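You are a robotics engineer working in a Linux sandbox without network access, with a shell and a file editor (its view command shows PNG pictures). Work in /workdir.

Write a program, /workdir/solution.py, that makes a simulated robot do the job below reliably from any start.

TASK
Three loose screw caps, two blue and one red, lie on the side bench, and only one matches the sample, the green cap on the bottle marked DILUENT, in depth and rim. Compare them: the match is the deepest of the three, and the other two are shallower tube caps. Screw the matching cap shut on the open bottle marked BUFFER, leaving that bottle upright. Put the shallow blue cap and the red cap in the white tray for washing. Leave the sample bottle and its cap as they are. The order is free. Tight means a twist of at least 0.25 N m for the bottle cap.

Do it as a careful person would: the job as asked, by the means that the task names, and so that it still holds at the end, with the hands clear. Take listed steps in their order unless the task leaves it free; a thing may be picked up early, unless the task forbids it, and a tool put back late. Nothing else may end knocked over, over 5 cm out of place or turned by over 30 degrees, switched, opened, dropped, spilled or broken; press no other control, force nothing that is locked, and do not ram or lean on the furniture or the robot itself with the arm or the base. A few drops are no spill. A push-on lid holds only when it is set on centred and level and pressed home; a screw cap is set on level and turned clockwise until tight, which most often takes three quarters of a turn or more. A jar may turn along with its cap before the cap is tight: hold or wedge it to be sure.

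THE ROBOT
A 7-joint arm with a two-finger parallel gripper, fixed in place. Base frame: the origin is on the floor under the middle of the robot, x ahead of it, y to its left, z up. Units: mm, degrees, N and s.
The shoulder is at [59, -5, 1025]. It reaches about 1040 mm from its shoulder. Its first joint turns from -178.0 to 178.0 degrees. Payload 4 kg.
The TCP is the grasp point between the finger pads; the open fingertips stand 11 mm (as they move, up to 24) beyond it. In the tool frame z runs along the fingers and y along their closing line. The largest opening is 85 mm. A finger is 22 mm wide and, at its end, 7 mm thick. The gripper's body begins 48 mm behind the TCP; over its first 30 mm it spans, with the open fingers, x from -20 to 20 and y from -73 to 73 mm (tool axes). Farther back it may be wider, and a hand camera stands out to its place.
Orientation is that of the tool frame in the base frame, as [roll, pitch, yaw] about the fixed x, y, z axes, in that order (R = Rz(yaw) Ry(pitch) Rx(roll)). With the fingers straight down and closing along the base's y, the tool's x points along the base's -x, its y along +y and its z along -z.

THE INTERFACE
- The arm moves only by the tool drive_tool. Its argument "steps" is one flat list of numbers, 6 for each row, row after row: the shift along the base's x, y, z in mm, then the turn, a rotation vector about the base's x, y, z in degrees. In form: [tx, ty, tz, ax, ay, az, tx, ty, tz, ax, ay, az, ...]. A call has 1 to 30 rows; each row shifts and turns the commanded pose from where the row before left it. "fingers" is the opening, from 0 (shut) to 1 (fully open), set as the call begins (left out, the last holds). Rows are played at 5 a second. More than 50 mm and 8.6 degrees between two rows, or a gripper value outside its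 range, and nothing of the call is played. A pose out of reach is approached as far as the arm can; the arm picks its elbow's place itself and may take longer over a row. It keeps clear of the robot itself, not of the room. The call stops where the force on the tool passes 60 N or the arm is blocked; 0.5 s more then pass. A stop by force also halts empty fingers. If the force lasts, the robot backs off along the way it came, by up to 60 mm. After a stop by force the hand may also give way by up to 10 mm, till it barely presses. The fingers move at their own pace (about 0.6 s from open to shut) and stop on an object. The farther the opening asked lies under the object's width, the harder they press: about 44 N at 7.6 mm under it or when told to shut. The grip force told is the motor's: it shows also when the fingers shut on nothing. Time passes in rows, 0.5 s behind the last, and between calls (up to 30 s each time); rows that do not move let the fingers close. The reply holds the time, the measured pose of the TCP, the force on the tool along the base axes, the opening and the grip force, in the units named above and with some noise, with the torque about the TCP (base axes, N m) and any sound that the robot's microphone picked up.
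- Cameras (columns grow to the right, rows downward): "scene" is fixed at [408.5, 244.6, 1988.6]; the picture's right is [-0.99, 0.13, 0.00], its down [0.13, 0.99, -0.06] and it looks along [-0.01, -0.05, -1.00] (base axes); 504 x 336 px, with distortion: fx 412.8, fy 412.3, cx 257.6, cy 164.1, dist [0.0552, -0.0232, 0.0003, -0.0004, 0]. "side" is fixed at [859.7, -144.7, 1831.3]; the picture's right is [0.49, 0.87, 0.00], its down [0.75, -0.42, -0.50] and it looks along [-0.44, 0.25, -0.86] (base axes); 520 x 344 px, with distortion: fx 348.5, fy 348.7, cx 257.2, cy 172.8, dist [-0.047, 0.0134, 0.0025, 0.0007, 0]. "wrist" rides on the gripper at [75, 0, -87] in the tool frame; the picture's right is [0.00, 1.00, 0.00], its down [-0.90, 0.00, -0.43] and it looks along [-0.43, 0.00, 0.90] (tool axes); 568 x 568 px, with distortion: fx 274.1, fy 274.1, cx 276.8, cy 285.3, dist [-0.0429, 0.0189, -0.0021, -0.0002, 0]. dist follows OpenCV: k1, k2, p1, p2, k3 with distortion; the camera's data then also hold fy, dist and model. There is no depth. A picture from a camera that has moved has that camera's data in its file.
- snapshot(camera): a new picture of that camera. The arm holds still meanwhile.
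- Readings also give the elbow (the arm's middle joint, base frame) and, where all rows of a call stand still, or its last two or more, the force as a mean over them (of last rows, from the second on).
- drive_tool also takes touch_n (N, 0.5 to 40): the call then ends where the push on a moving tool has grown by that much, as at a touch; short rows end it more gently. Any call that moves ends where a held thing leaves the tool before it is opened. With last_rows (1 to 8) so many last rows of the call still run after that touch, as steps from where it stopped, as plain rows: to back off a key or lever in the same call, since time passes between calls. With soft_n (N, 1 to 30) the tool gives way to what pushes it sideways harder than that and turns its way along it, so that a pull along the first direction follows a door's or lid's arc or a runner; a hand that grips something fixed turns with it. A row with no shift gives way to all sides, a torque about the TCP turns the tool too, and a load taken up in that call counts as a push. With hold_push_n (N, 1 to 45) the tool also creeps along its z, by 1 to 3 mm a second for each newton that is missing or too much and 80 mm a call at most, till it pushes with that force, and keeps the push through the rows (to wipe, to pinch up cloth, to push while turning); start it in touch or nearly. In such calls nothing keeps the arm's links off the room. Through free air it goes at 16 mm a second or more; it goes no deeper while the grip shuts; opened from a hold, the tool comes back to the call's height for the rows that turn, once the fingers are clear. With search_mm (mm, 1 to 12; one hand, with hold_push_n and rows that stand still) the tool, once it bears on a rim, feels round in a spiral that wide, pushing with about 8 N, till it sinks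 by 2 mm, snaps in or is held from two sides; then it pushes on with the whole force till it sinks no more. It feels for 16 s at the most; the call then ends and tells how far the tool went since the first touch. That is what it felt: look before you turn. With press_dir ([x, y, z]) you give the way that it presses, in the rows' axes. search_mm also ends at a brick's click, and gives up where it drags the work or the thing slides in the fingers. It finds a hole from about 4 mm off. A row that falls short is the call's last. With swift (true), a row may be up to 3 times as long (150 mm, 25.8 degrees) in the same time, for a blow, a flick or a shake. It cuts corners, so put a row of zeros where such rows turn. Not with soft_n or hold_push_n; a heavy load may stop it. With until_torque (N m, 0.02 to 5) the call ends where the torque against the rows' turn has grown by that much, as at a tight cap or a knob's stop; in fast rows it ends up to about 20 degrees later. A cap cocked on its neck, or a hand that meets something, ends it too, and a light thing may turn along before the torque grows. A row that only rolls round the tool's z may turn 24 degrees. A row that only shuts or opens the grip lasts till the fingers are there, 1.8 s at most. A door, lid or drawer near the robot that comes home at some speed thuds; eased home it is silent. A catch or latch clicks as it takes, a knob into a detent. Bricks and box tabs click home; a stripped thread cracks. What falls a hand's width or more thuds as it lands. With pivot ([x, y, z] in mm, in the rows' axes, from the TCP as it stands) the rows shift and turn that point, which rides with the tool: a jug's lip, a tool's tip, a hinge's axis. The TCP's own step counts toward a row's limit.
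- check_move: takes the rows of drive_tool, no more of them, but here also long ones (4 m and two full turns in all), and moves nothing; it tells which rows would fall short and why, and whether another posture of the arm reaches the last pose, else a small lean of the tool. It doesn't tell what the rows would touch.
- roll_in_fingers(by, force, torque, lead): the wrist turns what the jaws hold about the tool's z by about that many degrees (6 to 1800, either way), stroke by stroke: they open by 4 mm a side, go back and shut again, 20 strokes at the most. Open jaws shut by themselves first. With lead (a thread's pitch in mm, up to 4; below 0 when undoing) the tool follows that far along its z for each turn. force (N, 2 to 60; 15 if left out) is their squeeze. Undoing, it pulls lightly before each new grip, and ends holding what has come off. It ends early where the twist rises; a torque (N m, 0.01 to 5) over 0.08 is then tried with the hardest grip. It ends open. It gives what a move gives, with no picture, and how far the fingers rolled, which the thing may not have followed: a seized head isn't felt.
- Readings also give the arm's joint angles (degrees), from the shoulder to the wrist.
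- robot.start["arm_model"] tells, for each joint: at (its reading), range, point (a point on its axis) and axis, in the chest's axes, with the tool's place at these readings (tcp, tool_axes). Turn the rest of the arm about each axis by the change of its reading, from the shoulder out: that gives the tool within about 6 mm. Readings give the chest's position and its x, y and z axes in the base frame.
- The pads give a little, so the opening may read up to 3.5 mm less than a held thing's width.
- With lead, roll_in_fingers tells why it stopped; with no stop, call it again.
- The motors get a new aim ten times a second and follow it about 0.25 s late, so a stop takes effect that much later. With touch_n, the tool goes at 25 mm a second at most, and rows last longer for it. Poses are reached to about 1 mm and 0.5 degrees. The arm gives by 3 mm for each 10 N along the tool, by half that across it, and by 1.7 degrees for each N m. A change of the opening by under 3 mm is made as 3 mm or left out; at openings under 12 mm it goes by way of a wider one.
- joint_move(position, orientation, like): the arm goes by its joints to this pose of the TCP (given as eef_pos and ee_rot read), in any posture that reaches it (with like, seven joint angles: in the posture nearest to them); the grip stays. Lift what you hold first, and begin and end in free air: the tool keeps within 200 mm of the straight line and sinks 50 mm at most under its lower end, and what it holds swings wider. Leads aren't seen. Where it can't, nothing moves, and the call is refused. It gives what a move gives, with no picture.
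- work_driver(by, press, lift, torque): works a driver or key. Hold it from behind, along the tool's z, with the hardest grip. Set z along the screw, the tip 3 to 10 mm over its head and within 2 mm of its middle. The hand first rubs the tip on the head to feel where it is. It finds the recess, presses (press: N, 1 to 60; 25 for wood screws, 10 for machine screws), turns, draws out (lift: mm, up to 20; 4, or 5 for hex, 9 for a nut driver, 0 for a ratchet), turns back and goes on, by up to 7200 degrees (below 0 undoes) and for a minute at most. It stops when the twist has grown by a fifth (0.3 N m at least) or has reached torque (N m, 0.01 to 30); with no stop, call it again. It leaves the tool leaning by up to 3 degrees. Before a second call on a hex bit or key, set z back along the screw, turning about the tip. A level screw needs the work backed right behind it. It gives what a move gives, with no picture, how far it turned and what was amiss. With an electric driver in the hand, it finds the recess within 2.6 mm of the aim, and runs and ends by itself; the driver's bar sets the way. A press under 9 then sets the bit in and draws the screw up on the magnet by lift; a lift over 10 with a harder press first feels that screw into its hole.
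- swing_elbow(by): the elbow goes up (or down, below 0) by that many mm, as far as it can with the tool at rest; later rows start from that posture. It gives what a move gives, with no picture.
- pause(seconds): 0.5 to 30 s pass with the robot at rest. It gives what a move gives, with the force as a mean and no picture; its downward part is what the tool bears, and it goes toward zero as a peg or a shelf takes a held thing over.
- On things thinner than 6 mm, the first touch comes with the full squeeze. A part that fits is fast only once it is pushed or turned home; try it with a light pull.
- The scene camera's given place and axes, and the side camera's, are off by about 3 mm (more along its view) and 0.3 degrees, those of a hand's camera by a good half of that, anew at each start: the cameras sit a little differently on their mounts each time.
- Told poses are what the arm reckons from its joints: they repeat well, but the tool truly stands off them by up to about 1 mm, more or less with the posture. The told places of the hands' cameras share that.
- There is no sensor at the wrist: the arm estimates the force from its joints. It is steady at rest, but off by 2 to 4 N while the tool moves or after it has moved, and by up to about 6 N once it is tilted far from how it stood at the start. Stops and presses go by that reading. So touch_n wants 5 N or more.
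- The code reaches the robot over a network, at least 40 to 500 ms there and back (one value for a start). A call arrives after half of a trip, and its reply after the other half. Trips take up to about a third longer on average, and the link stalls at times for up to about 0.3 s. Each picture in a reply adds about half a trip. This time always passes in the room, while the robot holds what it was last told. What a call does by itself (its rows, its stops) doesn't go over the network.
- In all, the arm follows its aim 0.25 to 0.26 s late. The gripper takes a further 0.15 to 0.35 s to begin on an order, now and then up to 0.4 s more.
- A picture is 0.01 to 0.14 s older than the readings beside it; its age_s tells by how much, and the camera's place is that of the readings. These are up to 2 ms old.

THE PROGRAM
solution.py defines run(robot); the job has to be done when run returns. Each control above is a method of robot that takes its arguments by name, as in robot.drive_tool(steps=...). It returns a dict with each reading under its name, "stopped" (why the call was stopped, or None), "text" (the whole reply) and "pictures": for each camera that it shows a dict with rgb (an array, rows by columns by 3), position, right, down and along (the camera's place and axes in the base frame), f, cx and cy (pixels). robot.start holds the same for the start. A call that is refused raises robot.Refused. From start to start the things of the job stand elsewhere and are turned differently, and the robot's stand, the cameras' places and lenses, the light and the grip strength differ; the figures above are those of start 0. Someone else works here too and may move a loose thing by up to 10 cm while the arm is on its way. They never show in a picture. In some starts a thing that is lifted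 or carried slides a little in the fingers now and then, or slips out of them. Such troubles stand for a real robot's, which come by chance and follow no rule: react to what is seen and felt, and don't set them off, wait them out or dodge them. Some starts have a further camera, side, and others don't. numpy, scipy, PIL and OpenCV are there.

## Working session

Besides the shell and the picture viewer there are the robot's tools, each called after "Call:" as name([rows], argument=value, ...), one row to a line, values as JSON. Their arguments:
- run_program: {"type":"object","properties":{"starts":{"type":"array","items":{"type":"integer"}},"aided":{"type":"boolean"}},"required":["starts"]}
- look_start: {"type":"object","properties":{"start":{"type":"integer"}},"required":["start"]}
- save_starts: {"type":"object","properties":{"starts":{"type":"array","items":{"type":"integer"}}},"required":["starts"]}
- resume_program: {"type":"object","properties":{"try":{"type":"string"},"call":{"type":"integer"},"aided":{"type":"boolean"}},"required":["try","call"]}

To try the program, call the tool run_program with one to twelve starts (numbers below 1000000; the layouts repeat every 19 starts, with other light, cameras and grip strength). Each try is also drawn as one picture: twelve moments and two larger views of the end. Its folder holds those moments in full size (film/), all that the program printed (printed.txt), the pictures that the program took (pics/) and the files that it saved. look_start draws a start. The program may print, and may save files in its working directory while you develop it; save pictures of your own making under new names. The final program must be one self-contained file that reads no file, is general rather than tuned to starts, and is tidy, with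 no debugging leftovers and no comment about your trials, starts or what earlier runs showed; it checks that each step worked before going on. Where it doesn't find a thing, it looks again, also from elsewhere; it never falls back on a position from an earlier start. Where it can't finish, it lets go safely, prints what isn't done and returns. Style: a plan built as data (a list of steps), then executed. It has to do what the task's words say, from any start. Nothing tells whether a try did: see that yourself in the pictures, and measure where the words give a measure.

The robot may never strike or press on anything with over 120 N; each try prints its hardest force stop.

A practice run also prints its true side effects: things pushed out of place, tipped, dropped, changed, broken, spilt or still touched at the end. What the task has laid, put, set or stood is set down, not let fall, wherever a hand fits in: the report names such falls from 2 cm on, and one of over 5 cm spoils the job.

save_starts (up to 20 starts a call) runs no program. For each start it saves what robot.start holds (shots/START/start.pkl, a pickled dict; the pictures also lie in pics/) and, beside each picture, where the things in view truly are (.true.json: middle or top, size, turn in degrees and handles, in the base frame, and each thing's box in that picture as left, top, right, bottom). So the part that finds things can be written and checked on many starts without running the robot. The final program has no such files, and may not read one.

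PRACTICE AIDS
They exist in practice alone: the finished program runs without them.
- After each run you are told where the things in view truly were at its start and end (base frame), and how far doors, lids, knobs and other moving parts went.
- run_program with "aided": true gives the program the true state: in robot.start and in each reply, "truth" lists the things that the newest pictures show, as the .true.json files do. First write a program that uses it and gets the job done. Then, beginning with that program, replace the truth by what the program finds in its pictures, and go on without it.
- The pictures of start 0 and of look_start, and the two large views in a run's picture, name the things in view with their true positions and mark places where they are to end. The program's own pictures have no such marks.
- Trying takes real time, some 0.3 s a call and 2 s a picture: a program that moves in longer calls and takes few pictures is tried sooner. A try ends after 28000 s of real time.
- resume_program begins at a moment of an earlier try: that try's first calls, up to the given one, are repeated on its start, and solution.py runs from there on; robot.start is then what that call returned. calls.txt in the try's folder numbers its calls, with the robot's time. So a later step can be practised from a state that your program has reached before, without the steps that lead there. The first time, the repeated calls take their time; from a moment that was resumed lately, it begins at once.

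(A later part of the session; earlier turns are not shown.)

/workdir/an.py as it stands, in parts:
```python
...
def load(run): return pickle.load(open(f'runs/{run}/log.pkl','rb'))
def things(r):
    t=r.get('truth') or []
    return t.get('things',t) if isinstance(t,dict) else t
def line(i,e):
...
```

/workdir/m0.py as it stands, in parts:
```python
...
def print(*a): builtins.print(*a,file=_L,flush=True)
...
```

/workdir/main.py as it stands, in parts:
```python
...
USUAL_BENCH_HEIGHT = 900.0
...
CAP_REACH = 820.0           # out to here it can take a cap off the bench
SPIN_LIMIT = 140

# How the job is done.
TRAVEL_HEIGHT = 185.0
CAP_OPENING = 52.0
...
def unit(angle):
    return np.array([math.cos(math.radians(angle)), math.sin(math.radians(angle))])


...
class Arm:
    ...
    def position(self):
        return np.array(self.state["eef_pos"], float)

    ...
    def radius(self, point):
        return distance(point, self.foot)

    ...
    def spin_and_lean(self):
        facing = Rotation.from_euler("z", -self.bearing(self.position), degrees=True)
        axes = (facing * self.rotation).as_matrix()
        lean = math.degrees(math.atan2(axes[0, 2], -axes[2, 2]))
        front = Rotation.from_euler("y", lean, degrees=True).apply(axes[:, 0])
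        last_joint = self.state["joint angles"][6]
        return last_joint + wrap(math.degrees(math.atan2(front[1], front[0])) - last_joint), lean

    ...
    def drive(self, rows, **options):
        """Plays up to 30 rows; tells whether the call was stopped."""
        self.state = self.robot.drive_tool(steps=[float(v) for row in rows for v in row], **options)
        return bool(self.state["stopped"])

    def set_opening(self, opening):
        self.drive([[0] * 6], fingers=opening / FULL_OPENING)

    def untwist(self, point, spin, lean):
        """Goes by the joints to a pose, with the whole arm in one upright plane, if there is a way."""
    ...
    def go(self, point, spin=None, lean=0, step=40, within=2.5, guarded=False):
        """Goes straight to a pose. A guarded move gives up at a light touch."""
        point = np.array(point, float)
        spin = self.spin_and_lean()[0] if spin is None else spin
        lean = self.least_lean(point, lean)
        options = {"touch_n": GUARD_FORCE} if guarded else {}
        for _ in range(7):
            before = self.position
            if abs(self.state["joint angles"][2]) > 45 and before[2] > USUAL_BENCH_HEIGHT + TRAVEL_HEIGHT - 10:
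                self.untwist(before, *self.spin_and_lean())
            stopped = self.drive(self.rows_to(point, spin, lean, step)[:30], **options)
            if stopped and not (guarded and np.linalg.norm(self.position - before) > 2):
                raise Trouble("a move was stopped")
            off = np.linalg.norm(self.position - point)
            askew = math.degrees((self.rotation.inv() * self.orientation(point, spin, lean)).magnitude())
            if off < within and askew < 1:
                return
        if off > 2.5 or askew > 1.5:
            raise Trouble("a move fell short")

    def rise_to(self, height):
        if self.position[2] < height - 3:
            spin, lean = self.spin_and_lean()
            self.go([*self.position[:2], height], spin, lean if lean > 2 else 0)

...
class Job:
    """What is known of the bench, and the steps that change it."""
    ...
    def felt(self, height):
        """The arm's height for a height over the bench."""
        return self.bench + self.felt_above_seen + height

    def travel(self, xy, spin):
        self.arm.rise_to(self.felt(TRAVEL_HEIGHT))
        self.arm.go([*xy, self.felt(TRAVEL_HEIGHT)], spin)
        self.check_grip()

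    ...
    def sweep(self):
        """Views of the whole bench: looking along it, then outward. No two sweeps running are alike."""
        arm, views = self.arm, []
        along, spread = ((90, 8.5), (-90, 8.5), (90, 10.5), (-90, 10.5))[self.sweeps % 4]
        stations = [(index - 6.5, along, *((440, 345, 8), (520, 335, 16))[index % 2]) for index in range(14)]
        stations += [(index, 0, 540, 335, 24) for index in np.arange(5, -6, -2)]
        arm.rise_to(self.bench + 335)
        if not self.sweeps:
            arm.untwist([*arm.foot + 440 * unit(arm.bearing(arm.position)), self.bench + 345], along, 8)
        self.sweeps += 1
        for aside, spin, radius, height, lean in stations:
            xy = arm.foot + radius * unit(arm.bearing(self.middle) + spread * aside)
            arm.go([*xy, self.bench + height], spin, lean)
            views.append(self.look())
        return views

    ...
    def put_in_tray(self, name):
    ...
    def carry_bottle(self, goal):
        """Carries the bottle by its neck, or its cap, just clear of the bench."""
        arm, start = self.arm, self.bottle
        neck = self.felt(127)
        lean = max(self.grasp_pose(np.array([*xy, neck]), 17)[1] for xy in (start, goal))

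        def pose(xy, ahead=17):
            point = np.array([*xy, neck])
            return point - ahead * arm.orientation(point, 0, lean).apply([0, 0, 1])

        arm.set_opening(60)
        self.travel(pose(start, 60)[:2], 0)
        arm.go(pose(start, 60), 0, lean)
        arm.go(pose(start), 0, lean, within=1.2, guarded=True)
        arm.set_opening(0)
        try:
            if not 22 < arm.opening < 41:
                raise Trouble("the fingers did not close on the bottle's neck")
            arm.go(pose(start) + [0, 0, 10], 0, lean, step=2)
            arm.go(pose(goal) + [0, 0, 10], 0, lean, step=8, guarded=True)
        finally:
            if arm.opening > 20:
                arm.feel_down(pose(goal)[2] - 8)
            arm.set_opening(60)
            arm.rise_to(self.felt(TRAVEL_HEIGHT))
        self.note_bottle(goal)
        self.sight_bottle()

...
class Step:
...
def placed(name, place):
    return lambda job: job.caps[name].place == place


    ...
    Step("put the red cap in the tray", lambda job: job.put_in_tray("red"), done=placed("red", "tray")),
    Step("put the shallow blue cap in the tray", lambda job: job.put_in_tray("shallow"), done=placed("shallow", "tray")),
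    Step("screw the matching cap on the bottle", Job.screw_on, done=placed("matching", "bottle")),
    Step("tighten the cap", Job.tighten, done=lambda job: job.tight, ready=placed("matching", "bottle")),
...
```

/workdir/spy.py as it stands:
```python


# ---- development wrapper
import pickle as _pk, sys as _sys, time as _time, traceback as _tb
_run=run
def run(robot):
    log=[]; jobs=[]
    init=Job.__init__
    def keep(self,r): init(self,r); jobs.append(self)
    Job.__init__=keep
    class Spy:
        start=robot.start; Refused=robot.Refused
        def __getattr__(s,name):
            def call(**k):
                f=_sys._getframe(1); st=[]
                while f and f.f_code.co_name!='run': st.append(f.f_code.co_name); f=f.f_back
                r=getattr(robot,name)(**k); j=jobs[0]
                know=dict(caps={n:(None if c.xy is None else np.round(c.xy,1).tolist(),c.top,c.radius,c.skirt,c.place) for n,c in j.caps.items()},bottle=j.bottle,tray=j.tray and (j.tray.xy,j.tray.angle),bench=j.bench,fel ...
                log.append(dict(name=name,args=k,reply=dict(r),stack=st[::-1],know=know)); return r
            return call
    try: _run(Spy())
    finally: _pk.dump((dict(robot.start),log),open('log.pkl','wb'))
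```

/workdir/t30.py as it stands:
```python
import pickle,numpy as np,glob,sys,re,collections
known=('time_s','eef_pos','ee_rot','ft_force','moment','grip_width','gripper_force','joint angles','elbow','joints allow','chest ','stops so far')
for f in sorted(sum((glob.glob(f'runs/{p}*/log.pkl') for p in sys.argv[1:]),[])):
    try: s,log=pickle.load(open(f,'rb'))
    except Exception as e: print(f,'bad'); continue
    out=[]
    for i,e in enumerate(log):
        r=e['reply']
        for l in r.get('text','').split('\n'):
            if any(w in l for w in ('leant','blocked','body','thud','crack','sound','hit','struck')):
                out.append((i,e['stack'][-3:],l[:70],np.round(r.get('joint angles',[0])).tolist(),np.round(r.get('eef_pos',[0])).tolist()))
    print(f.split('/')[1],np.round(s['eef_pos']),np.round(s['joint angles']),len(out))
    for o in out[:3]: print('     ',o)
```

```bash
cd /workdir && cat ed.py && cat > p10.py <<'E'
s=open('main.py').read()
def sub(a,b):
    global s
    assert s.count(a)==1,(s.count(a),a)
    s=s.replace(a,b)
sub('''SPIN_LIMIT = 140
''','''SPIN_LIMIT = 140
LAST_BEARING = 70           # farther left, the raised forearm would meet the head on the robot's mast
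FREE_BEARING = 52           # up to here it is clear of that head in any posture
''')
sub('''            if abs(self.state["joint angles"][2]) > 45 and before[2] > USUAL_BENCH_HEIGHT + TRAVEL_HEIGHT - 10:
                self.untwist(before, *self.spin_and_lean())
''','''            in_free_air = before[2] > USUAL_BENCH_HEIGHT + TRAVEL_HEIGHT - 10 and self.bearing(before) < FREE_BEARING
            if in_free_air and abs(self.state["joint angles"][2]) > 45:
                self.untwist(before, *self.spin_and_lean())
''')
sub('''        along, spread = ((90, 8.5), (-90, 8.5), (90, 10.5), (-90, 10.5))[self.sweeps % 4]
        stations = [(index - 6.5, along, *((440, 345, 8), (520, 335, 16))[index % 2]) for index in range(14)]
        stations += [(index, 0, 540, 335, 24) for index in np.arange(5, -6, -2)]
        arm.rise_to(self.bench + 335)
''','''        along, spread = ((90, 50), (-90, 50), (90, 65), (-90, 65))[self.sweeps % 4]
        right, left = arm.bearing(self.middle) - spread, min(arm.bearing(self.middle) + spread, LAST_BEARING)
        stations = [(bearing, along, *((440, 345, 8), (520, 335, 16))[index % 2])
                    for index, bearing in enumerate(np.linspace(right, left, 14))]
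        stations += [(bearing, 0, 540, 335, 24) for bearing in np.linspace(left - 5, right + 12, 6)]
        arm.rise_to(self.felt(TRAVEL_HEIGHT))
        if arm.bearing(arm.position) > FREE_BEARING:
            arm.go([*arm.foot + arm.radius(arm.position) * unit(FREE_BEARING - 2), arm.position[2]])
        arm.rise_to(self.bench + 335)
''')
sub('''        for aside, spin, radius, height, lean in stations:
            xy = arm.foot + radius * unit(arm.bearing(self.middle) + spread * aside)
            arm.go([*xy, self.bench + height], spin, lean)
''','''        for bearing, spin, radius, height, lean in stations:
            arm.go([*arm.foot + radius * unit(bearing), self.bench + height], spin, lean)
''')
sub('''    Step("put the shallow blue cap in the tray", lambda job: job.put_in_tray("shallow"), done=placed("shallow", "tray")),
''','''    Step("put the shallow cap in the tray", lambda job: job.put_in_tray("shallow"), done=placed("shallow", "tray")),
''')
open('main.py','w').write(s)
E
cp main.py main_v3.py; python3 p10.py && awk 'length>120{print FILENAME": "FNR": "length}' main.py; cat main.py spy.py > solution.py
```

```text
import re
def sub(old,new,f='main.py'):
    s=open(f).read(); assert s.count(old)==1,(s.count(old),old[:60]); open(f,'w').write(s.replace(old,new))
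def between(start,end,new,f='main.py'):
    s=open(f).read(); assert s.count(start)==1,(s.count(start),start); i=s.index(start); j=s.index(end,i+len(start)); open(f,'w').write(s[:i]+new+s[j:])
```

Call:
run_program(starts=[68,18,37,75], aided=true)

```text
start 68: the program ran to its end; ended at 417 s after 227 calls; force stops 0; side effects: none; picture: runs/035_start68/film.png
truly, at the start (base frame, mm): buffer bottle middle [305.0, 296.0, 966.0], turned -56.0 degrees; tall tube cap middle [629.0, 78.0, 906.0], turned -135.0 degrees; reagent reservoir middle [421.0, 352.0, 921.0], turned -31.0 degrees; tall tube cap middle [629.0, 191.0, 906.0], turned -135.0 degrees; diluent bottle middle [876.0, 309.0, 966.0], turned 134.0 degrees; sponge middle [191.0, 545.0, 916.0]; tall tube middle [385.0, 591.0, 959.0], turned -135.0 degrees; bench cleaner bottle middle [269.0, 721.0, 1012.0], turned -65.0 degrees; tall tube middle [463.0, 513.0, 959.0], turned -135.0 degrees; tall tube stand middle [424.0, 552.0, 925.0], turned -135.0 degrees; bench cloth middle [43.0, 718.0, 901.0], its own corners [[38.0, 862.0, 901.0], [-98.0, 719.0, 901.0], [45.0, 581.0, 901.0], [181.0, 724.0, 901.0]], 100% lying open
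truly, at the end (base frame, mm): buffer bottle middle [307.0, 294.0, 966.0], turned -140.0 degrees; tall tube cap middle [402.0, 362.0, 910.0], turned 172.0 degrees; reagent reservoir middle [421.0, 352.0, 921.0], turned -31.0 degrees; tall tube cap middle [442.0, 337.0, 910.0], turned -75.0 degrees; diluent bottle middle [876.0, 309.0, 966.0], turned 134.0 degrees
truly, parts that move: stirrer plate heat dial turns from 270 (shut) to 0 (open) degrees: 270 at the start, 270 to 270 on the way, 270 at the end; stirrer plate stir dial turns from 0 (shut) to 180 (open) degrees: 0 at the start, 0 to 0 on the way, 0 at the end; bench cleaner bottle trigger turns from 0 (shut) to 20 (open) degrees: -0 at the start, -0 to -0 on the way, -0 at the end; lab balance tare button slides from 0 (shut) to 2 (open) mm: -0 at the start, -0 to -0 on the way, -0 at the end
The cap took a twist of about 0.40 N m.
Done.

start 18: the program ran to its end; ended at 455 s after 225 calls; force stops 0; side effects: none; picture: runs/035_start18/film.png
truly, at the start (base frame, mm): buffer bottle middle [418.0, 436.0, 966.0], turned -36.0 degrees; tall tube cap middle [629.0, 149.0, 906.0], turned -135.0 degrees; reagent reservoir middle [262.0, 470.0, 921.0], turned 111.0 degrees; tall tube cap middle [629.0, 262.0, 906.0], turned -135.0 degrees; diluent bottle middle [825.0, 165.0, 966.0], turned -62.0 degrees; sponge middle [191.0, 615.0, 916.0]; tall tube middle [385.0, 661.0, 959.0], turned -135.0 degrees
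truly, at the end (base frame, mm): buffer bottle middle [421.0, 430.0, 966.0], turned -120.0 degrees; tall tube cap middle [255.0, 491.0, 910.0], turned 141.0 degrees; reagent reservoir middle [262.0, 470.0, 921.0], turned 111.0 degrees; tall tube cap middle [272.0, 446.0, 910.0], turned 84.0 degrees; diluent bottle middle [825.0, 165.0, 966.0], turned -62.0 degrees; bottle cap middle [825.0, 165.0, 1028.0], turned -62.0 degrees
truly, parts that move: stirrer plate heat dial turns from 270 (shut) to 0 (open) degrees: 270 at the start, 270 to 270 on the way, 270 at the end; stirrer plate stir dial turns from 0 (shut) to 180 (open) degrees: 0 at the start, 0 to 0 on the way, 0 at the end; bench cleaner bottle trigger turns from 0 (shut) to 20 (open) degrees: -0 at the start, -0 to -0 on the way, -0 at the end; lab balance tare button slides from 0 (shut) to 2 (open) mm: -0 at the start, -0 to -0 on the way, -0 at the end
The cap took a twist of about 0.40 N m.
Done.

start 37: the program ran to its end; ended at 352 s after 230 calls; force stops 0; side effects: none; picture: runs/035_start37/film.png
truly, at the start (base frame, mm): buffer bottle middle [418.0, 436.0, 966.0], turned -36.0 degrees; tall tube cap middle [629.0, 149.0, 906.0], turned -135.0 degrees; reagent reservoir middle [262.0, 470.0, 921.0], turned 111.0 degrees; tall tube cap middle [629.0, 262.0, 906.0], turned -135.0 degrees; diluent bottle middle [825.0, 165.0, 966.0], turned -62.0 degrees; sponge middle [191.0, 615.0, 916.0]
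truly, at the end (base frame, mm): buffer bottle middle [421.0, 435.0, 966.0], turned -121.0 degrees; tall tube cap middle [272.0, 448.0, 910.0], turned -41.0 degrees; reagent reservoir middle [262.0, 471.0, 921.0], turned 111.0 degrees; tall tube cap middle [254.0, 492.0, 910.0], turned -92.0 degrees; diluent bottle middle [825.0, 165.0, 966.0], turned -62.0 degrees; bottle cap middle [825.0, 165.0, 1028.0], turned -62.0 degrees
truly, parts that move: stirrer plate heat dial turns from 270 (shut) to 0 (open) degrees: 270 at the start, 270 to 270 on the way, 270 at the end; stirrer plate stir dial turns from 0 (shut) to 180 (open) degrees: 0 at the start, 0 to 0 on the way, 0 at the end; bench cleaner bottle trigger turns from 0 (shut) to 20 (open) degrees: -0 at the start, -0 to -0 on the way, -0 at the end; lab balance tare button slides from 0 (shut) to 2 (open) mm: -0 at the start, -0 to -0 on the way, -0 at the end
The cap took a twist of about 0.35 N m.
Done.

start 75: the program ran to its end; ended at 433 s after 230 calls; force stops 0; side effects: none; picture: runs/035_start75/film.png
truly, at the start (base frame, mm): buffer bottle middle [418.0, 436.0, 966.0], turned -36.0 degrees; tall tube cap middle [629.0, 148.0, 906.0], turned -135.0 degrees; reagent reservoir middle [262.0, 470.0, 921.0], turned 111.0 degrees; tall tube cap middle [629.0, 262.0, 906.0], turned -135.0 degrees; diluent bottle middle [825.0, 165.0, 966.0], turned -62.0 degrees; sponge middle [191.0, 615.0, 916.0]; bottle cap middle [516.0, 290.0, 908.0], turned -135.0 degrees; tall tube middle [463.0, 583.0, 959.0], turned -135.0 degrees; tall tube middle [385.0, 661.0, 959.0], turned -135.0 degrees
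truly, at the end (base frame, mm): buffer bottle middle [418.0, 436.0, 966.0], turned -121.0 degrees; tall tube cap middle [270.0, 449.0, 910.0], turned -40.0 degrees; reagent reservoir middle [262.0, 470.0, 921.0], turned 111.0 degrees; tall tube cap middle [255.0, 493.0, 910.0], turned -89.0 degrees; diluent bottle middle [825.0, 165.0, 966.0], turned -62.0 degrees; bottle cap middle [825.0, 165.0, 1028.0], turned -62.0 degrees
truly, parts that move: stirrer plate heat dial turns from 270 (shut) to 0 (open) degrees: 270 at the start, 270 to 270 on the way, 270 at the end; stirrer plate stir dial turns from 0 (shut) to 180 (open) degrees: 0 at the start, 0 to 0 on the way, 0 at the end; bench cleaner bottle trigger turns from 0 (shut) to 20 (open) degrees: -0 at the start, -0 to -0 on the way, -0 at the end; lab balance tare button slides from 0 (shut) to 2 (open) mm: -0 at the start, -0 to -0 on the way, -0 at the end
The cap took a twist of about 0.39 N m.
Done.
```

```bash
cd /workdir && python3 t30.py 035 | cut -c1-200; python3 t32.py 035; python3 audit.py 034 035; cat mem.py
```

```text
035_start18 [ 110.  360. 1144.] [80.  7. -2. 81.  0. 92. 98.] 0
035_start37 [  90.  365. 1196.] [ 86.   8.   1.  70.  -0. 102.  95.] 0
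035_start68 [ 122.  355. 1144.] [ 78.   6.  -2.  82.   0.  92. 100.] 0
035_start75 [ 160.  340. 1172.] [ 74.   6.   1.  77.  -0.  97. 107.] 0
035_start18 mid 28 start 82 51 high [70. -2.] [-22.  47.] low [72. 32.] 15.0 [(73, 31, 'drive', 'sweep'), (74, 1, 'drive', 'rise_to'), (76, 0, 'drive', 'sweep')]
035_start37 mid 36 start 85 29 high [70. -6.] [-14.  45.] low [69. -5.] 15.0 [(70, 214, 'drive', 'sweep'), (72, 0, 'drive', 'sweep'), (72, 1, 'drive', 'rise_to')]
035_start68 mid 25 start 80 53 high [70. -2.] [-25.  37.] low [58. -3.] 7.0 [(73, 31, 'drive', 'sweep'), (75, 1, 'drive', 'rise_to'), (76, 0, 'drive', 'sweep')]
035_start75 mid 28 start 74 54 high [70. -1.] [-22.   1.] low [69. -3.] 15.0 [(72, 1, 'drive', 'rise_to'), (73, 31, 'drive', 'sweep'), (75, 0, 'drive', 'sweep')]
034_start65 a-1.0 s0.0 seat h123.0 slid-0.2 (true 123 be1.5) [0,b0][244,b33][262,b85] M-0.05 M0.31 F52(50-53) z87.5 lead3.1 d0.3 snd[]
034_start68 a0.2 s-1.2 seat h131.1 slid-1.5 (true 133 be1.3) a0.2 s-1.2 seat h132.2 slid-0.2 (true 133 be1.3) a0.2 s-1.2 seat h122.2 slid-1.2 (true 124 be1.3) [0,b0][247,b30][262,b85] M0.00 M0.36 F52(50-53) z87.2 lead3.4 d0.5 snd[]
034_start71 a-1.0 s1.0 seat h124.0 slid0.8 (true 123 be1.9) [0,b0][243,b34][263,b85] M-0.14 M0.23 F52(51-54) z87.4 lead3.2 d0.5 snd[]
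034_start74 a-0.8 s-0.2 seat h122.9 slid-0.2 (true 124 be1.2) [0,b0][243,b33][263,b84] M-0.05 M0.44 F52(50-53) z87.3 lead2.6 d0.6 snd[]
035_start18 a-0.8 s5.5 seat h124.0 slid4.5 (true 124 be1.4) [0,b0][233,b44][263,b84] M-0.13 M0.27 F51(49-52) z87.3 lead3.3 d0.5 snd[]
035_start37 a-0.5 s2.8 seat h124.1 slid2.2 (true 123 be0.8) [0,b0][245,b32][262,b85] M0.04 M0.38 F50(48-52) z87.4 lead3.7 d0.4 snd[]
035_start68 a0.2 s2.8 seat h122.2 slid2.5 (true 124 be1.3) [0,b0][247,b31][264,b84] M-0.00 M0.39 F52(49-57) z87.4 lead3.2 d0.4 snd[]
035_start75 a0.0 s-1.0 seat h123.2 slid-0.2 (true 124 be0.8) [0,b0][244,b33][262,b85] M0.07 M0.46 F51(50-53) z87.0 lead3.6 d0.2 snd[]
import sys,resource,time
sys.argv=['t22','main','027_start32']
from an import *
import gc
t=time.time(); exec(open('t22.py').read().replace("job.map_furniture=lambda v:None","pass").replace("    job.sweep=","    base=0; job.sweep="))
print('peak MB',resource.getrusage(resource.RUSAGE_SELF).ru_maxrss/1024,time.time()-t)
```

```bash
cd /workdir && python3 - <<'E'
s=open('spy.py').read()
s=s.replace("    finally: _pk.dump((dict(robot.start),log),open('log.pkl','wb'))","    finally:\n        import resource as _r\n        _pk.dump((dict(robot.start),log),open('log.pkl','wb')); open('mem.txt','w').write(f'{_r.getrusage(_r.RUSAGE_SELF).ru_maxrss/1024:.0f} MB {_time.process_time():.0f} s')")
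open('spy.py','w').write(s)
E
cat main.py spy.py > solution.py; tail -4 solution.py
```

```text
    try: _run(Spy())
    finally:
        import resource as _r
        _pk.dump((dict(robot.start),log),open('log.pkl','wb')); open('mem.txt','w').write(f'{_r.getrusage(_r.RUSAGE_SELF).ru_maxrss/1024:.0f} MB {_time.process_time():.0f} s')
```

Call:
run_program(starts=[57,59,60,61,62,64])

```text
start 57: the program ran to its end; ended at 387 s after 224 calls; force stops 0; side effects: none; picture: runs/036_start57/film.png
truly, at the start (base frame, mm): buffer bottle middle [428.0, 267.0, 966.0], turned -29.0 degrees; tall tube cap middle [629.0, 78.0, 906.0], turned -135.0 degrees; reagent reservoir middle [298.0, 442.0, 921.0], turned -30.0 degrees; tall tube cap middle [629.0, 191.0, 906.0], turned -135.0 degrees; diluent bottle middle [729.0, -43.0, 966.0], turned -31.0 degrees; sponge middle [191.0, 545.0, 916.0]; tall tube middle [385.0, 591.0, 959.0], turned -135.0 degrees; tall tube middle [463.0, 513.0, 959.0], turned -135.0 degrees; tall tube stand middle [424.0, 552.0, 925.0], turned -135.0 degrees; bench cleaner bottle middle [269.0, 721.0, 1012.0], turned -65.0 degrees; bottle cap middle [516.0, 219.0, 908.0], turned -135.0 degrees
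truly, at the end (base frame, mm): buffer bottle middle [431.0, 264.0, 966.0], turned -113.0 degrees; tall tube cap middle [317.0, 430.0, 910.0], turned 2.0 degrees; reagent reservoir middle [298.0, 442.0, 921.0], turned -30.0 degrees; tall tube cap middle [276.0, 454.0, 910.0], turned 101.0 degrees; diluent bottle middle [729.0, -43.0, 966.0], turned -31.0 degrees; bottle cap middle [729.0, -43.0, 1028.0], turned -31.0 degrees
truly, parts that move: stirrer plate heat dial turns from 270 (shut) to 0 (open) degrees: 270 at the start, 270 to 270 on the way, 270 at the end; stirrer plate stir dial turns from 0 (shut) to 180 (open) degrees: 0 at the start, 0 to 0 on the way, 0 at the end; bench cleaner bottle trigger turns from 0 (shut) to 20 (open) degrees: -0 at the start, -0 to -0 on the way, -0 at the end; lab balance tare button slides from 0 (shut) to 2 (open) mm: -0 at the start, -0 to -0 on the way, -0 at the end
The cap took a twist of about 0.30 N m.
Done.

start 59: the program ran to its end; ended at 417 s after 266 calls; force stops 0; side effects: none; picture: runs/036_start59/film.png
truly, at the start (base frame, mm): buffer bottle middle [407.0, 141.0, 966.0], turned -108.0 degrees; tall tube cap middle [594.0, -28.0, 906.0], turned -135.0 degrees; reagent reservoir middle [319.0, 326.0, 921.0], turned 132.0 degrees; tall tube cap middle [594.0, 85.0, 906.0], turned -135.0 degrees; diluent bottle middle [681.0, -59.0, 966.0], turned -101.0 degrees; stirrer plate heat dial middle [550.0, 218.0, 950.0], turned to 270.0 degrees (shut 270.0, open 0.0); tall tube middle [428.0, 407.0, 959.0], turned -135.0 degrees; bottle cap middle [481.0, 113.0, 908.0], turned -135.0 degrees; stirrer plate stir dial middle [614.0, 154.0, 950.0], turned to 0.0 degrees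 (shut 0.0, open 180.0); tall tube stand middle [389.0, 445.0, 925.0], turned -135.0 degrees; tall tube middle [350.0, 484.0, 959.0], turned -135.0 degrees; stirrer plate middle [682.0, 286.0, 950.0], turned -45.0 degrees; conical flask middle [537.0, 509.0, 972.0], turned -45.0 degrees; sponge middle [156.0, 438.0, 916.0]; bottle cap middle [681.0, -59.0, 1028.0], turned -101.0 degrees; bench cleaner bottle middle [233.0, 615.0, 1012.0], turned -65.0 degrees
truly, at the end (base frame, mm): buffer bottle middle [411.0, 140.0, 966.0], turned 167.0 degrees; tall tube cap middle [335.0, 307.0, 910.0], turned -120.0 degrees; reagent reservoir middle [319.0, 326.0, 921.0], turned 132.0 degrees; tall tube cap middle [303.0, 344.0, 910.0], turned -46.0 degrees; diluent bottle middle [681.0, -59.0, 966.0], turned -101.0 degrees; bottle cap middle [681.0, -59.0, 1028.0], turned -101.0 degrees; bottle cap middle [411.0, 140.0, 1029.0], turned 104.0 degrees
truly, parts that move: stirrer plate heat dial turns from 270 (shut) to 0 (open) degrees: 270 at the start, 270 to 270 on the way, 270 at the end; stirrer plate stir dial turns from 0 (shut) to 180 (open) degrees: 0 at the start, 0 to 0 on the way, 0 at the end; bench cleaner bottle trigger turns from 0 (shut) to 20 (open) degrees: -0 at the start, -0 to -0 on the way, -0 at the end; lab balance tare button slides from 0 (shut) to 2 (open) mm: -0 at the start, -0 to -0 on the way, -0 at the end
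The cap took a twist of about 0.33 N m.
Done.

start 60: the program ran to its end; ended at 364 s after 217 calls; force stops 0; side effects: none; picture: runs/036_start60/film.png
truly, at the start (base frame, mm): buffer bottle middle [331.0, 236.0, 966.0], turned 114.0 degrees; tall tube cap middle [594.0, 43.0, 906.0], turned -135.0 degrees; reagent reservoir middle [298.0, 445.0, 921.0], turned -41.0 degrees; tall tube cap middle [594.0, 156.0, 906.0], turned -135.0 degrees; diluent bottle middle [533.0, 108.0, 966.0], turned -5.0 degrees; tall tube middle [428.0, 477.0, 959.0], turned -135.0 degrees; bottle cap middle [533.0, 108.0, 1028.0], turned -5.0 degrees; stirrer plate heat dial middle [550.0, 289.0, 950.0], turned to 270.0 degrees (shut 270.0, open 0.0); tall tube middle [350.0, 555.0, 959.0], turned -135.0 degrees; bottle cap middle [481.0, 184.0, 908.0], turned -135.0 degrees; tall tube stand middle [389.0, 516.0, 925.0], turned -135.0 degrees; stirrer plate stir dial middle [614.0, 225.0, 950.0], turned to 0.0 degrees (shut 0.0, open 180.0); sponge middle [155.0, 509.0, 916.0]; conical flask middle [537.0, 580.0, 972.0], turned -45.0 degrees; stirrer plate middle [682.0, 357.0, 950.0], turned -45.0 degrees; bench cleaner bottle middle [233.0, 686.0, 1012.0], turned -65.0 degrees
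truly, at the end (base frame, mm): buffer bottle middle [334.0, 239.0, 966.0], turned 29.0 degrees; tall tube cap middle [315.0, 430.0, 910.0], turned 8.0 degrees; reagent reservoir middle [298.0, 445.0, 921.0], turned -41.0 degrees; tall tube cap middle [280.0, 461.0, 910.0], turned -68.0 degrees; diluent bottle middle [533.0, 108.0, 966.0], turned -5.0 degrees; bottle cap middle [533.0, 108.0, 1028.0], turned -5.0 degrees; stirrer plate stir dial middle [614.0, 225.0, 950.0], turned to 0.0 degrees (shut 0.0, open 180.0); bottle cap middle [334.0, 239.0, 1029.0], turned -36.0 degrees; stirrer plate heat dial middle [550.0, 289.0, 950.0], turned to 270.0 degrees (shut 270.0, open 0.0)
truly, parts that move: stirrer plate heat dial turns from 270 (shut) to 0 (open) degrees: 270 at the start, 270 to 270 on the way, 270 at the end; stirrer plate stir dial turns from 0 (shut) to 180 (open) degrees: 0 at the start, 0 to 0 on the way, 0 at the end; bench cleaner bottle trigger turns from 0 (shut) to 20 (open) degrees: -0 at the start, -0 to -0 on the way, -0 at the end; lab balance tare button slides from 0 (shut) to 2 (open) mm: -0 at the start, -0 to -0 on the way, -0 at the end
The cap took a twist of about 0.30 N m.
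Done.

start 61: the program ran to its end; ended at 530 s after 322 calls; force stops 0; side effects: none; picture: runs/036_start61/film.png
truly, at the start (base frame, mm): buffer bottle middle [555.0, 449.0, 966.0], turned 104.0 degrees; tall tube cap middle [629.0, 78.0, 906.0], turned -135.0 degrees; reagent reservoir middle [289.0, 363.0, 921.0], turned -113.0 degrees; tall tube cap middle [629.0, 191.0, 906.0], turned -135.0 degrees; diluent bottle middle [958.0, 253.0, 966.0], turned 154.0 degrees; bottle cap middle [516.0, 219.0, 908.0], turned -135.0 degrees; tall tube middle [463.0, 513.0, 959.0], turned -135.0 degrees; sponge middle [191.0, 545.0, 916.0]; stirrer plate heat dial middle [586.0, 324.0, 950.0], turned to 270.0 degrees (shut 270.0, open 0.0); tall tube stand middle [424.0, 552.0, 925.0], turned -135.0 degrees; tall tube middle [385.0, 591.0, 959.0], turned -135.0 degrees; stirrer plate stir dial middle [649.0, 261.0, 950.0], turned to 0.0 degrees (shut 0.0, open 180.0)
truly, at the end (base frame, mm): buffer bottle middle [554.0, 449.0, 966.0], turned 24.0 degrees; tall tube cap middle [280.0, 340.0, 910.0], turned -66.0 degrees; reagent reservoir middle [289.0, 363.0, 921.0], turned -113.0 degrees; tall tube cap middle [301.0, 383.0, 910.0], turned -126.0 degrees; diluent bottle middle [958.0, 253.0, 966.0], turned 154.0 degrees
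truly, parts that move: stirrer plate heat dial turns from 270 (shut) to 0 (open) degrees: 270 at the start, 270 to 270 on the way, 270 at the end; stirrer plate stir dial turns from 0 (shut) to 180 (open) degrees: 0 at the start, 0 to 0 on the way, 0 at the end; bench cleaner bottle trigger turns from 0 (shut) to 20 (open) degrees: -0 at the start, -0 to -0 on the way, -0 at the end; lab balance tare button slides from 0 (shut) to 2 (open) mm: -0 at the start, -0 to -0 on the way, -0 at the end
Trying to put the shallow cap in the tray: a move was stopped.
The cap took a twist of about 0.32 N m.
Done.

start 62: the program ran to its end; ended at 441 s after 235 calls; force stops 0; side effects: none; picture: runs/036_start62/film.png
truly, at the start (base frame, mm): buffer bottle middle [558.0, 301.0, 966.0], turned 18.0 degrees; tall tube cap middle [700.0, 78.0, 906.0], turned -135.0 degrees; reagent reservoir middle [437.0, 414.0, 921.0], turned -170.0 degrees; tall tube cap middle [700.0, 191.0, 906.0], turned -135.0 degrees; diluent bottle middle [858.0, 86.0, 966.0], turned -104.0 degrees; bottle cap middle [587.0, 219.0, 908.0], turned -135.0 degrees; stirrer plate heat dial middle [656.0, 324.0, 950.0], turned to 270.0 degrees (shut 270.0, open 0.0)
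truly, at the end (base frame, mm): buffer bottle middle [558.0, 296.0, 966.0], turned -67.0 degrees; tall tube cap middle [415.0, 409.0, 910.0], turned -132.0 degrees; reagent reservoir middle [437.0, 415.0, 921.0], turned -170.0 degrees; tall tube cap middle [462.0, 417.0, 910.0], turned 164.0 degrees; diluent bottle middle [858.0, 86.0, 966.0], turned -104.0 degrees; bottle cap middle [858.0, 86.0, 1028.0], turned -104.0 degrees
truly, parts that move: stirrer plate heat dial turns from 270 (shut) to 0 (open) degrees: 270 at the start, 270 to 270 on the way, 270 at the end; stirrer plate stir dial turns from 0 (shut) to 180 (open) degrees: 0 at the start, 0 to 0 on the way, 0 at the end; bench cleaner bottle trigger turns from 0 (shut) to 20 (open) degrees: -0 at the start, -0 to -0 on the way, -0 at the end; lab balance tare button slides from 0 (shut) to 2 (open) mm: -0 at the start, -0 to -0 on the way, -0 at the end
The cap took a twist of about 0.37 N m.
Done.

start 64: the program ran to its end; ended at 750 s after 349 calls; force stops 0; side effects: none; picture: runs/036_start64/film.png
truly, at the start (base frame, mm): buffer bottle middle [517.0, 431.0, 966.0], turned 125.0 degrees; tall tube cap middle [559.0, 7.0, 906.0], turned -135.0 degrees; reagent reservoir middle [204.0, 277.0, 921.0], turned -60.0 degrees; tall tube cap middle [559.0, 120.0, 906.0], turned -135.0 degrees; diluent bottle middle [862.0, 186.0, 966.0], turned -153.0 degrees; bottle cap middle [445.0, 149.0, 908.0], turned -135.0 degrees; stirrer plate stir dial middle [579.0, 190.0, 950.0], turned to 0.0 degrees (shut 0.0, open 180.0); stirrer plate heat dial middle [515.0, 254.0, 950.0], turned to 270.0 degrees (shut 270.0, open 0.0); stirrer plate middle [647.0, 322.0, 950.0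], turned -45.0 degrees; tall tube middle [392.0, 442.0, 959.0], turned -135.0 degrees
truly, at the end (base frame, mm): buffer bottle middle [515.0, 431.0, 966.0], turned 40.0 degrees; tall tube cap middle [214.0, 258.0, 910.0], turned -35.0 degrees; reagent reservoir middle [204.0, 277.0, 921.0], turned -60.0 degrees; tall tube cap middle [191.0, 297.0, 910.0], turned -88.0 degrees; diluent bottle middle [862.0, 186.0, 966.0], turned -153.0 degrees
truly, parts that move: stirrer plate stir dial turns from 0 (shut) to 180 (open) degrees: 0 at the start, 0 to 0 on the way, 0 at the end; stirrer plate heat dial turns from 270 (shut) to 0 (open) degrees: 270 at the start, 270 to 270 on the way, 270 at the end; bench cleaner bottle trigger turns from 0 (shut) to 20 (open) degrees: -0 at the start, -0 to -0 on the way, -0 at the end; lab balance tare button slides from 0 (shut) to 2 (open) mm: -0 at the start, -0 to -0 on the way, -0 at the end
Trying to put the shallow cap in the tray: a move was stopped.
The cap took a twist of about 0.36 N m.
Done.
```

```bash
cd /workdir && cat runs/036*/mem.txt; echo; python3 t30.py 036 | cut -c1-220; python3 - <<'E'
from an import *
for run in ('036_start61','036_start64'):
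    s,L=load(run)
    for i,e in enumerate(L):
        r=e['reply']
        if r.get('stopped') and 'feel_down' not in e['stack']:
            print(run,i,r['stopped'])
            for j in range(i-2,i+2):
                print('   ',line(j,L[j]),L[j]['reply'].get('joint angles'))
            print('    ',np.round(e['args']['steps'][:6],1),len(e['args']['steps'])//6,{k:v for k,v in e['args'].items() if k!='steps'})
E
```

```text
353 MB 49 s357 MB 49 s352 MB 46 s383 MB 69 s354 MB 50 s387 MB 71 s
036_start57 [ 176.  332. 1144.] [ 70.   5.  -1.  83.   0.  92. 109.] 0
036_start59 [ 400.  230. 1144.] [ 25.  14. -12.  73.   3.  94. 143.] 0
036_start60 [ 332.  310. 1206.] [ 53.  15.   7.  60.  -2. 106. 133.] 0
036_start61 [ 272.  260. 1144.] [ 51.   3.   0.  86.   0.  92. 129.] 1
      (90, ['travel', 'go', 'drive'], 'heard: thud', [23.0, 14.0, -17.0, 84.0, 4.0, 82.0, 3.0], [386.0, 240.0, 1085.0])
036_start62 [ 373.   53. 1166.] [117. -26.  70.  86.  26. 103. 138.] 0
036_start64 [ 374.   42. 1144.] [115. -29.  70.  90.  27. 100. 137.] 1
      (90, ['travel', 'go', 'drive'], 'heard: thud', [7.0, 14.0, -4.0, 84.0, 1.0, 83.0, 17.0], [462.0, 73.0, 1086.0])
036_start61 90 stopped in row 8: the held thing left the tool; the commanded pose is now the measured one
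    88 put_in_tray>pick_up>set_opening [629.5, 78.0, 925.8] [179.8, 0.0, 7.8] F[0.1, 0.3, -0.4] Mz0.05 w36.4  [5.6, 41.6, -4.3, 67.9, 3.2, 70.6, -2.1]
    89 put_in_tray>pick_up>rise_to>go [629.6, 78.0, 1086.6] [-179.7, 0.0, 7.7] F[-0.8, -0.6, -1.0] Mz0.03 w36.4  [6.0, 38.9, -4.1, 43.2, 2.3, 97.9, -1.1]
    90 put_in_tray>look_from_side>travel>go [386.0, 239.7, 1084.8] [179.8, -0.2, 43.4] F[0.3, -0.5, 0.2] Mz-0.01 w0.0 STOP [23.0, 13.6, -17.3, 84.4, 4.2, 82.4, 3.0]
    91 recover>put_back>travel>go [629.4, 77.3, 1085.3] [179.9, 0.2, 7.6] F[-0.1, -0.4, -0.8] Mz0.1 w0.0  [6.4, 39.1, -3.3, 43.2, 2.2, 98.0, -1.1]
     [-32.5  21.5  -0.1  -0.3  -0.1   3.6] 11 {}
036_start64 90 stopped in row 6: the held thing left the tool; the commanded pose is now the measured one
    88 put_in_tray>pick_up>set_opening [558.3, 6.2, 925.3] [179.9, 0.2, 0.6] F[0.6, -0.5, -1.6] Mz-0.06 w36.1  [2.8, 31.7, 3.4, 86.3, -1.9, 62.3, 1.6]
    89 put_in_tray>pick_up>rise_to>go [557.5, 6.7, 1084.7] [179.9, -0.2, 0.6] F[-0.2, -0.3, -2.8] Mz-0.08 w36.1  [2.8, 25.6, 3.7, 66.1, -1.5, 88.2, 1.1]
    90 put_in_tray>look_from_side>travel>go [462.4, 72.7, 1085.6] [180.0, 0.1, 28.4] F[1.6, 2.0, -0.8] Mz0.02 w17.1 STOP [7.0, 13.5, -4.0, 83.7, 1.0, 82.9, 17.3]
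    91 recover>put_back>travel>go [558.4, 5.7, 1084.0] [-179.9, 0.2, 0.5] F[-0.7, -0.1, -2.6] Mz0.15 w0.0  [2.4, 26.1, 3.5, 65.6, -1.6, 88.6, 1.2]
     [-19.1  13.3   0.    0.1   0.    5.3] 17 {}
```

```bash
cd /workdir && python3 - <<'E'
from an import *
import cv2
ims=[]
for run in ('036_start61','036_start64','030_start38','025_start34'):
    s,L=load(run)
    i=next(i for i,e in enumerate(L) if 'left the tool' in (e['reply'].get('stopped') or ''))
    t0=max(j for j in range(i) if 'pick_up' in L[j]['stack'] and 'set_opening' in L[j]['stack'])
    print(run,i,'lifted at',L[t0]['reply']['time_s'],L[t0]['reply']['eef_pos'],'stop',L[i]['reply']['time_s'],L[i]['reply']['eef_pos'],[ (n) for n,c in L[i]['know']['caps'].items() if c[-1]=='hand'])
    name=[n for n,c in L[i]['know']['caps'].items() if c[-1]=='hand'][0]
    j=next(j for j in range(i,len(L)) if 'pick_up' in L[j]['stack'] and L[j]['name']=='snapshot')
    print('    found',L[j]['know']['caps'][name], 'picks',[ (k,L[k]['reply']['time_s']) for k in range(i) if 'pick_up' in L[k]['stack'] and 'set_opening' in L[k]['stack'] and L[k]['args']['fingers']==0])
    ims.append(cv2.cvtColor(np.asarray(L[j]['reply']['pictures']['wrist']['rgb']),cv2.COLOR_RGB2BGR)[:420,60:500])
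cv2.imwrite('v/drops.png',np.hstack(ims))
E
```

```text
036_start61 90 lifted at 161.3 [629.5, 78.0, 925.8] stop 164.8 [386.0, 239.7, 1084.8] ['shallow']
    found ([431.7, 203.8], np.float64(913.6557147318458), np.float64(18.10593714883057), np.float64(3.0190077493694103), 'bench') picks [(65, 119.1), (88, 161.3)]
036_start64 90 lifted at 214.9 [558.3, 6.2, 925.3] stop 218.9 [462.4, 72.7, 1085.6] ['shallow']
    found ([480.8, 160.2], np.float64(913.0584887436232), np.float64(18.377136921845516), np.float64(4.204493392786751), 'bench') picks [(65, 159.3), (88, 214.9)]
030_start38 90 lifted at 165.8 [628.3, 77.3, 925.5] stop 169.9 [475.6, 237.4, 1085.2] ['shallow']
    found ([517.1, 176.5], np.float64(913.6426046212574), np.float64(18.59511532988897), np.float64(4.891075703662642), 'bench') picks [(65, 115.6), (88, 165.8)]
025_start34 348 lifted at 410.6 [593.8, -28.3, 925.6] stop 530.6 [589.8, 29.6, 1090.2] ['shallow']
    found ([545.5, 8.3], np.float64(913.1838913533729), np.float64(18.446916634131576), np.float64(5.096248605379652), 'bench') picks [(65, 118.7), (259, 410.6)]
```

View /workdir/v/drops.png

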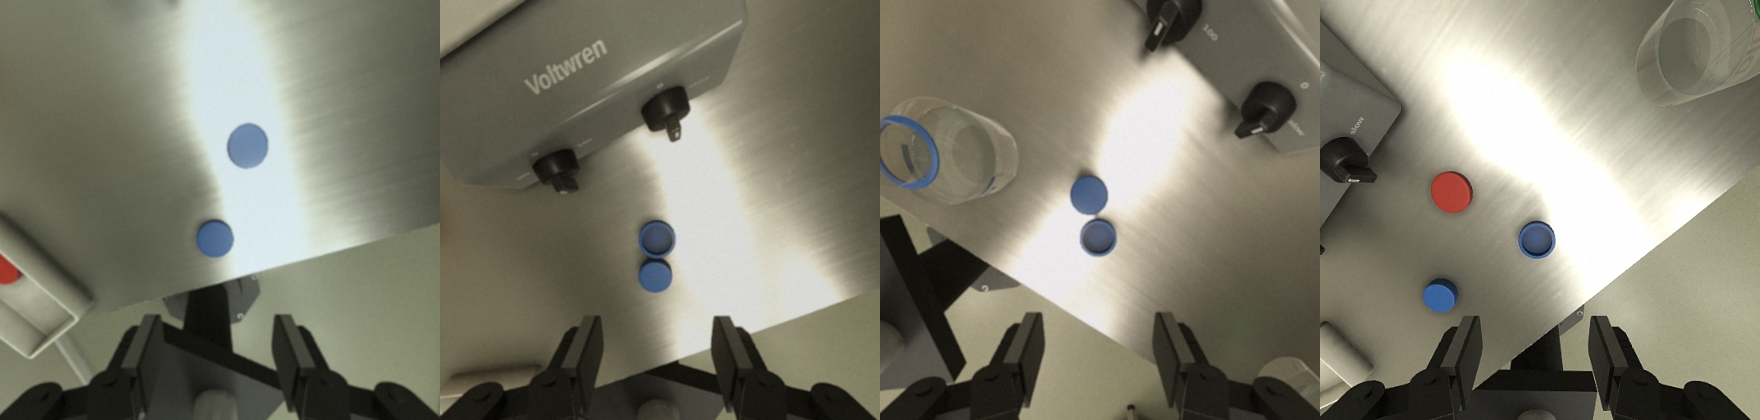

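```bash
cd /workdir && cat > t34.py <<'E'
from an import *
import glob,sys
for f in sorted(sum((glob.glob(f'runs/{p}*/log.pkl') for p in sys.argv[1:]),[])):
    run=f.split('/')[1]
    try: s,L=load(run)
    except Exception: continue
    i=next((i for i,e in enumerate(L) if 'pick_up' in e['stack']),None)
    if i is None: continue
    C=L[i]['know']['caps']; r=np.array(C['red'][0])
    d=[np.round(np.array(C[n][0])-r).tolist() for n in('shallow','matching')]
    moved={}
    first={}
    for k,e in enumerate([dict(reply=s)]+L):
        for t in things(e['reply']):
            if 'cap' in t['name'] or 'centre' not in t: continue
            key=t['name']
            if key=='tall tube': continue
            first.setdefault(key,t['centre'])
            dd=np.linalg.norm(np.array(t['centre'])-first[key])
            if dd>12: moved.setdefault(key,(k,round(dd)))
    print(run,d,moved)
E
python3 t34.py 025 027 028 030 034 035 036
```

```text
025_start29 [[0.0, -113.0], [-113.0, 28.0]] {}
025_start31 [[0.0, -113.0], [-113.0, 28.0]] {}
025_start32 [[0.0, -113.0], [-113.0, 28.0]] {}
025_start34 [[0.0, -113.0], [-113.0, 28.0]] {}
025_start37 [[0.0, -113.0], [-113.0, 28.0]] {}
025_start6 [[0.0, -113.0], [-113.0, 28.0]] {'buffer bottle': (112, 152)}
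027_start32 [[0.0, -113.0], [-113.0, 28.0]] {}
027_start34 [[0.0, -113.0], [-113.0, 28.0]] {}
027_start35 [[0.0, -113.0], [-113.0, 28.0]] {'buffer bottle': (113, 88)}
027_start40 [[0.0, -113.0], [-113.0, 28.0]] {'buffer bottle': (127, 17)}
027_start42 [[0.0, -113.0], [-113.0, 28.0]] {'buffer bottle': (112, 84)}
027_start45 [[0.0, -113.0], [-113.0, 28.0]] {'buffer bottle': (114, 43)}
028_start41 [[40.0, -123.0], [-73.0, 18.0]] {}
028_start43 [[40.0, -123.0], [-73.0, 18.0]] {}
030_start38 [[0.0, -113.0], [-113.0, 28.0]] {'buffer bottle': (184, 13)}
030_start39 [[-0.0, -113.0], [-113.0, 29.0]] {}
030_start56 [[0.0, -113.0], [-113.0, 28.0]] {}
034_start65 [[0.0, -113.0], [-113.0, 28.0]] {}
034_start68 [[0.0, -113.0], [-113.0, 28.0]] {}
034_start71 [[0.0, -113.0], [-113.0, 28.0]] {}
034_start74 [[0.0, -113.0], [-113.0, 28.0]] {}
035_start18 [[0.0, -113.0], [-113.0, 28.0]] {}
035_start37 [[0.0, -113.0], [-113.0, 28.0]] {}
035_start68 [[0.0, -113.0], [-113.0, 28.0]] {}
035_start75 [[0.0, -113.0], [-113.0, 28.0]] {}
036_start57 [[0.0, -113.0], [-113.0, 28.0]] {}
036_start59 [[0.0, -113.0], [-113.0, 28.0]] {}
036_start60 [[0.0, -113.0], [-113.0, 28.0]] {}
036_start61 [[0.0, -113.0], [-113.0, 28.0]] {}
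036_start62 [[0.0, -113.0], [-113.0, 28.0]] {}
036_start64 [[0.0, -113.0], [-113.0, 28.0]] {}
```

```bash
cd /workdir && python3 - <<'E'
from an import *
s,L=load('034_start65')
for t in things(s): print({k:v for k,v in t.items() if k not in ('box',)})
E
cat > exp_drop.py <<'E'

def run(robot):
    job=Job(robot); arm=job.arm
    rng=np.random.default_rng(1)
    def truth():
        arm.rise_to(1085)
        T=[]
        for cam in ('wrist','scene'):
            t=robot.snapshot(camera=cam)['truth']; T+=t.get('things',t) if isinstance(t,dict) else t
        return T
    def loose(T): return [t for t in T if t['name']=='bottle cap' and t['centre'][2]<1015]
    arm.go([430,150,1150],0); arm.untwist([430,150,1150],0,0)
    c=loose(truth())[0]; home=np.array(c['centre'][:2])
    spot=home+[35,-20]
    for k in range(40):
        h,v=[(185,40),(185,12),(90,40),(90,12),(55,40)][k%5]
        xy=np.array(c['centre'][:2])
        if 30<c['tilt']<150 or abs(c['centre'][2]-908)>2: print('cannot pick',c['centre'],c['tilt']); break
        job.travel(xy,40); arm.set_opening(52); arm.go([*xy,926.5],40,within=1.5); arm.set_opening(0)
        way=unit(135); a=spot-way*(110 if v>20 else 40)
        arm.rise_to(1000); arm.go([*a,1000],40); arm.go([*a,900+h],40)
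        arm.drive([[*way*v,0,0,0,0]]*4,fingers=0.6)
        robot.pause(seconds=2.5)
        arm.rise_to(1085); job.travel(spot,40)
        l=loose(truth())
        if not l: print(h,v,'lost'); break
        print(h,v,'from',round(c['tilt']),'to',round(l[0]['tilt']),np.round([(np.array(l[0]['centre'][:2])-spot)@way,(np.array(l[0]['centre'][:2])-spot)@unit(45)]),l[0]['centre'][2]); c=l[0]
E
cat main.py exp_drop.py > solution.py
```

```text
{'name': 'buffer bottle', 'centre': [445.0, 270.0, 966.0], 'size': [62.0, 62.0, 133.0], 'yaw': 5.0, 'tilt': 0, 'foot_top_z': [900.0, 1033.0]}
{'name': 'tall tube cap', 'centre': [665.0, 43.0, 906.0], 'size': [36.0, 36.0, 12.0], 'yaw': -135.0, 'tilt': 0, 'foot_top_z': [900.0, 912.0]}
{'name': 'reagent reservoir', 'centre': [331.0, 366.0, 921.0], 'size': [128.0, 86.0, 42.0], 'yaw': 141.0, 'tilt': 0, 'foot_top_z': [900.0, 942.0]}
{'name': 'tall tube cap', 'centre': [665.0, 156.0, 906.0], 'size': [36.0, 36.0, 12.0], 'yaw': -135.0, 'tilt': 0, 'foot_top_z': [900.0, 912.0]}
{'name': 'diluent bottle', 'centre': [815.0, 200.0, 966.0], 'size': [62.0, 62.0, 133.0], 'yaw': -29.0, 'tilt': 0, 'foot_top_z': [900.0, 1033.0]}
{'name': 'sponge', 'centre': [226.0, 509.0, 916.0], 'corners': [[276.0, 490.0, 903.0], [225.0, 563.0, 903.0], [176.0, 529.0, 917.0], [227.0, 455.0, 929.0]], 'top_z': 932.0}
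{'name': 'tall tube', 'centre': [421.0, 555.0, 959.0], 'size': [29.0, 28.0, 112.0], 'yaw': -135.0, 'tilt': 0, 'foot_top_z': [903.0, 1015.0]}
{'name': 'tall tube', 'centre': [498.0, 477.0, 959.0], 'size': [29.0, 28.0, 112.0], 'yaw': -135.0, 'tilt': 0, 'foot_top_z': [903.0, 1015.0]}
{'name': 'tall tube stand', 'centre': [460.0, 516.0, 925.0], 'size': [64.0, 170.0, 50.0], 'yaw': -135.0, 'tilt': 0, 'foot_top_z': [900.0, 950.0]}
{'name': 'bench cleaner bottle', 'centre': [304.0, 686.0, 1012.0], 'size': [99.0, 52.0, 225.0], 'yaw': -65.0, 'tilt': 0, 'foot_top_z': [900.0, 1125.0]}
{'name': 'bottle cap', 'centre': [552.0, 184.0, 908.0], 'size': [35.0, 35.0, 16.0], 'yaw': -135.0, 'tilt': 0, 'foot_top_z': [900.0, 916.0]}
{'name': 'stirrer plate heat dial', 'centre': [621.0, 289.0, 950.0], 'handles': [[622.0, 290.0, 949.0]], 'moves': 'turns', 'axis': [-0.7, -0.7, 0.15], 'pivot': [629.0, 296.0, 948.0], 'now': 270.0, 'shut_open': [270.0, 0.0]}
```

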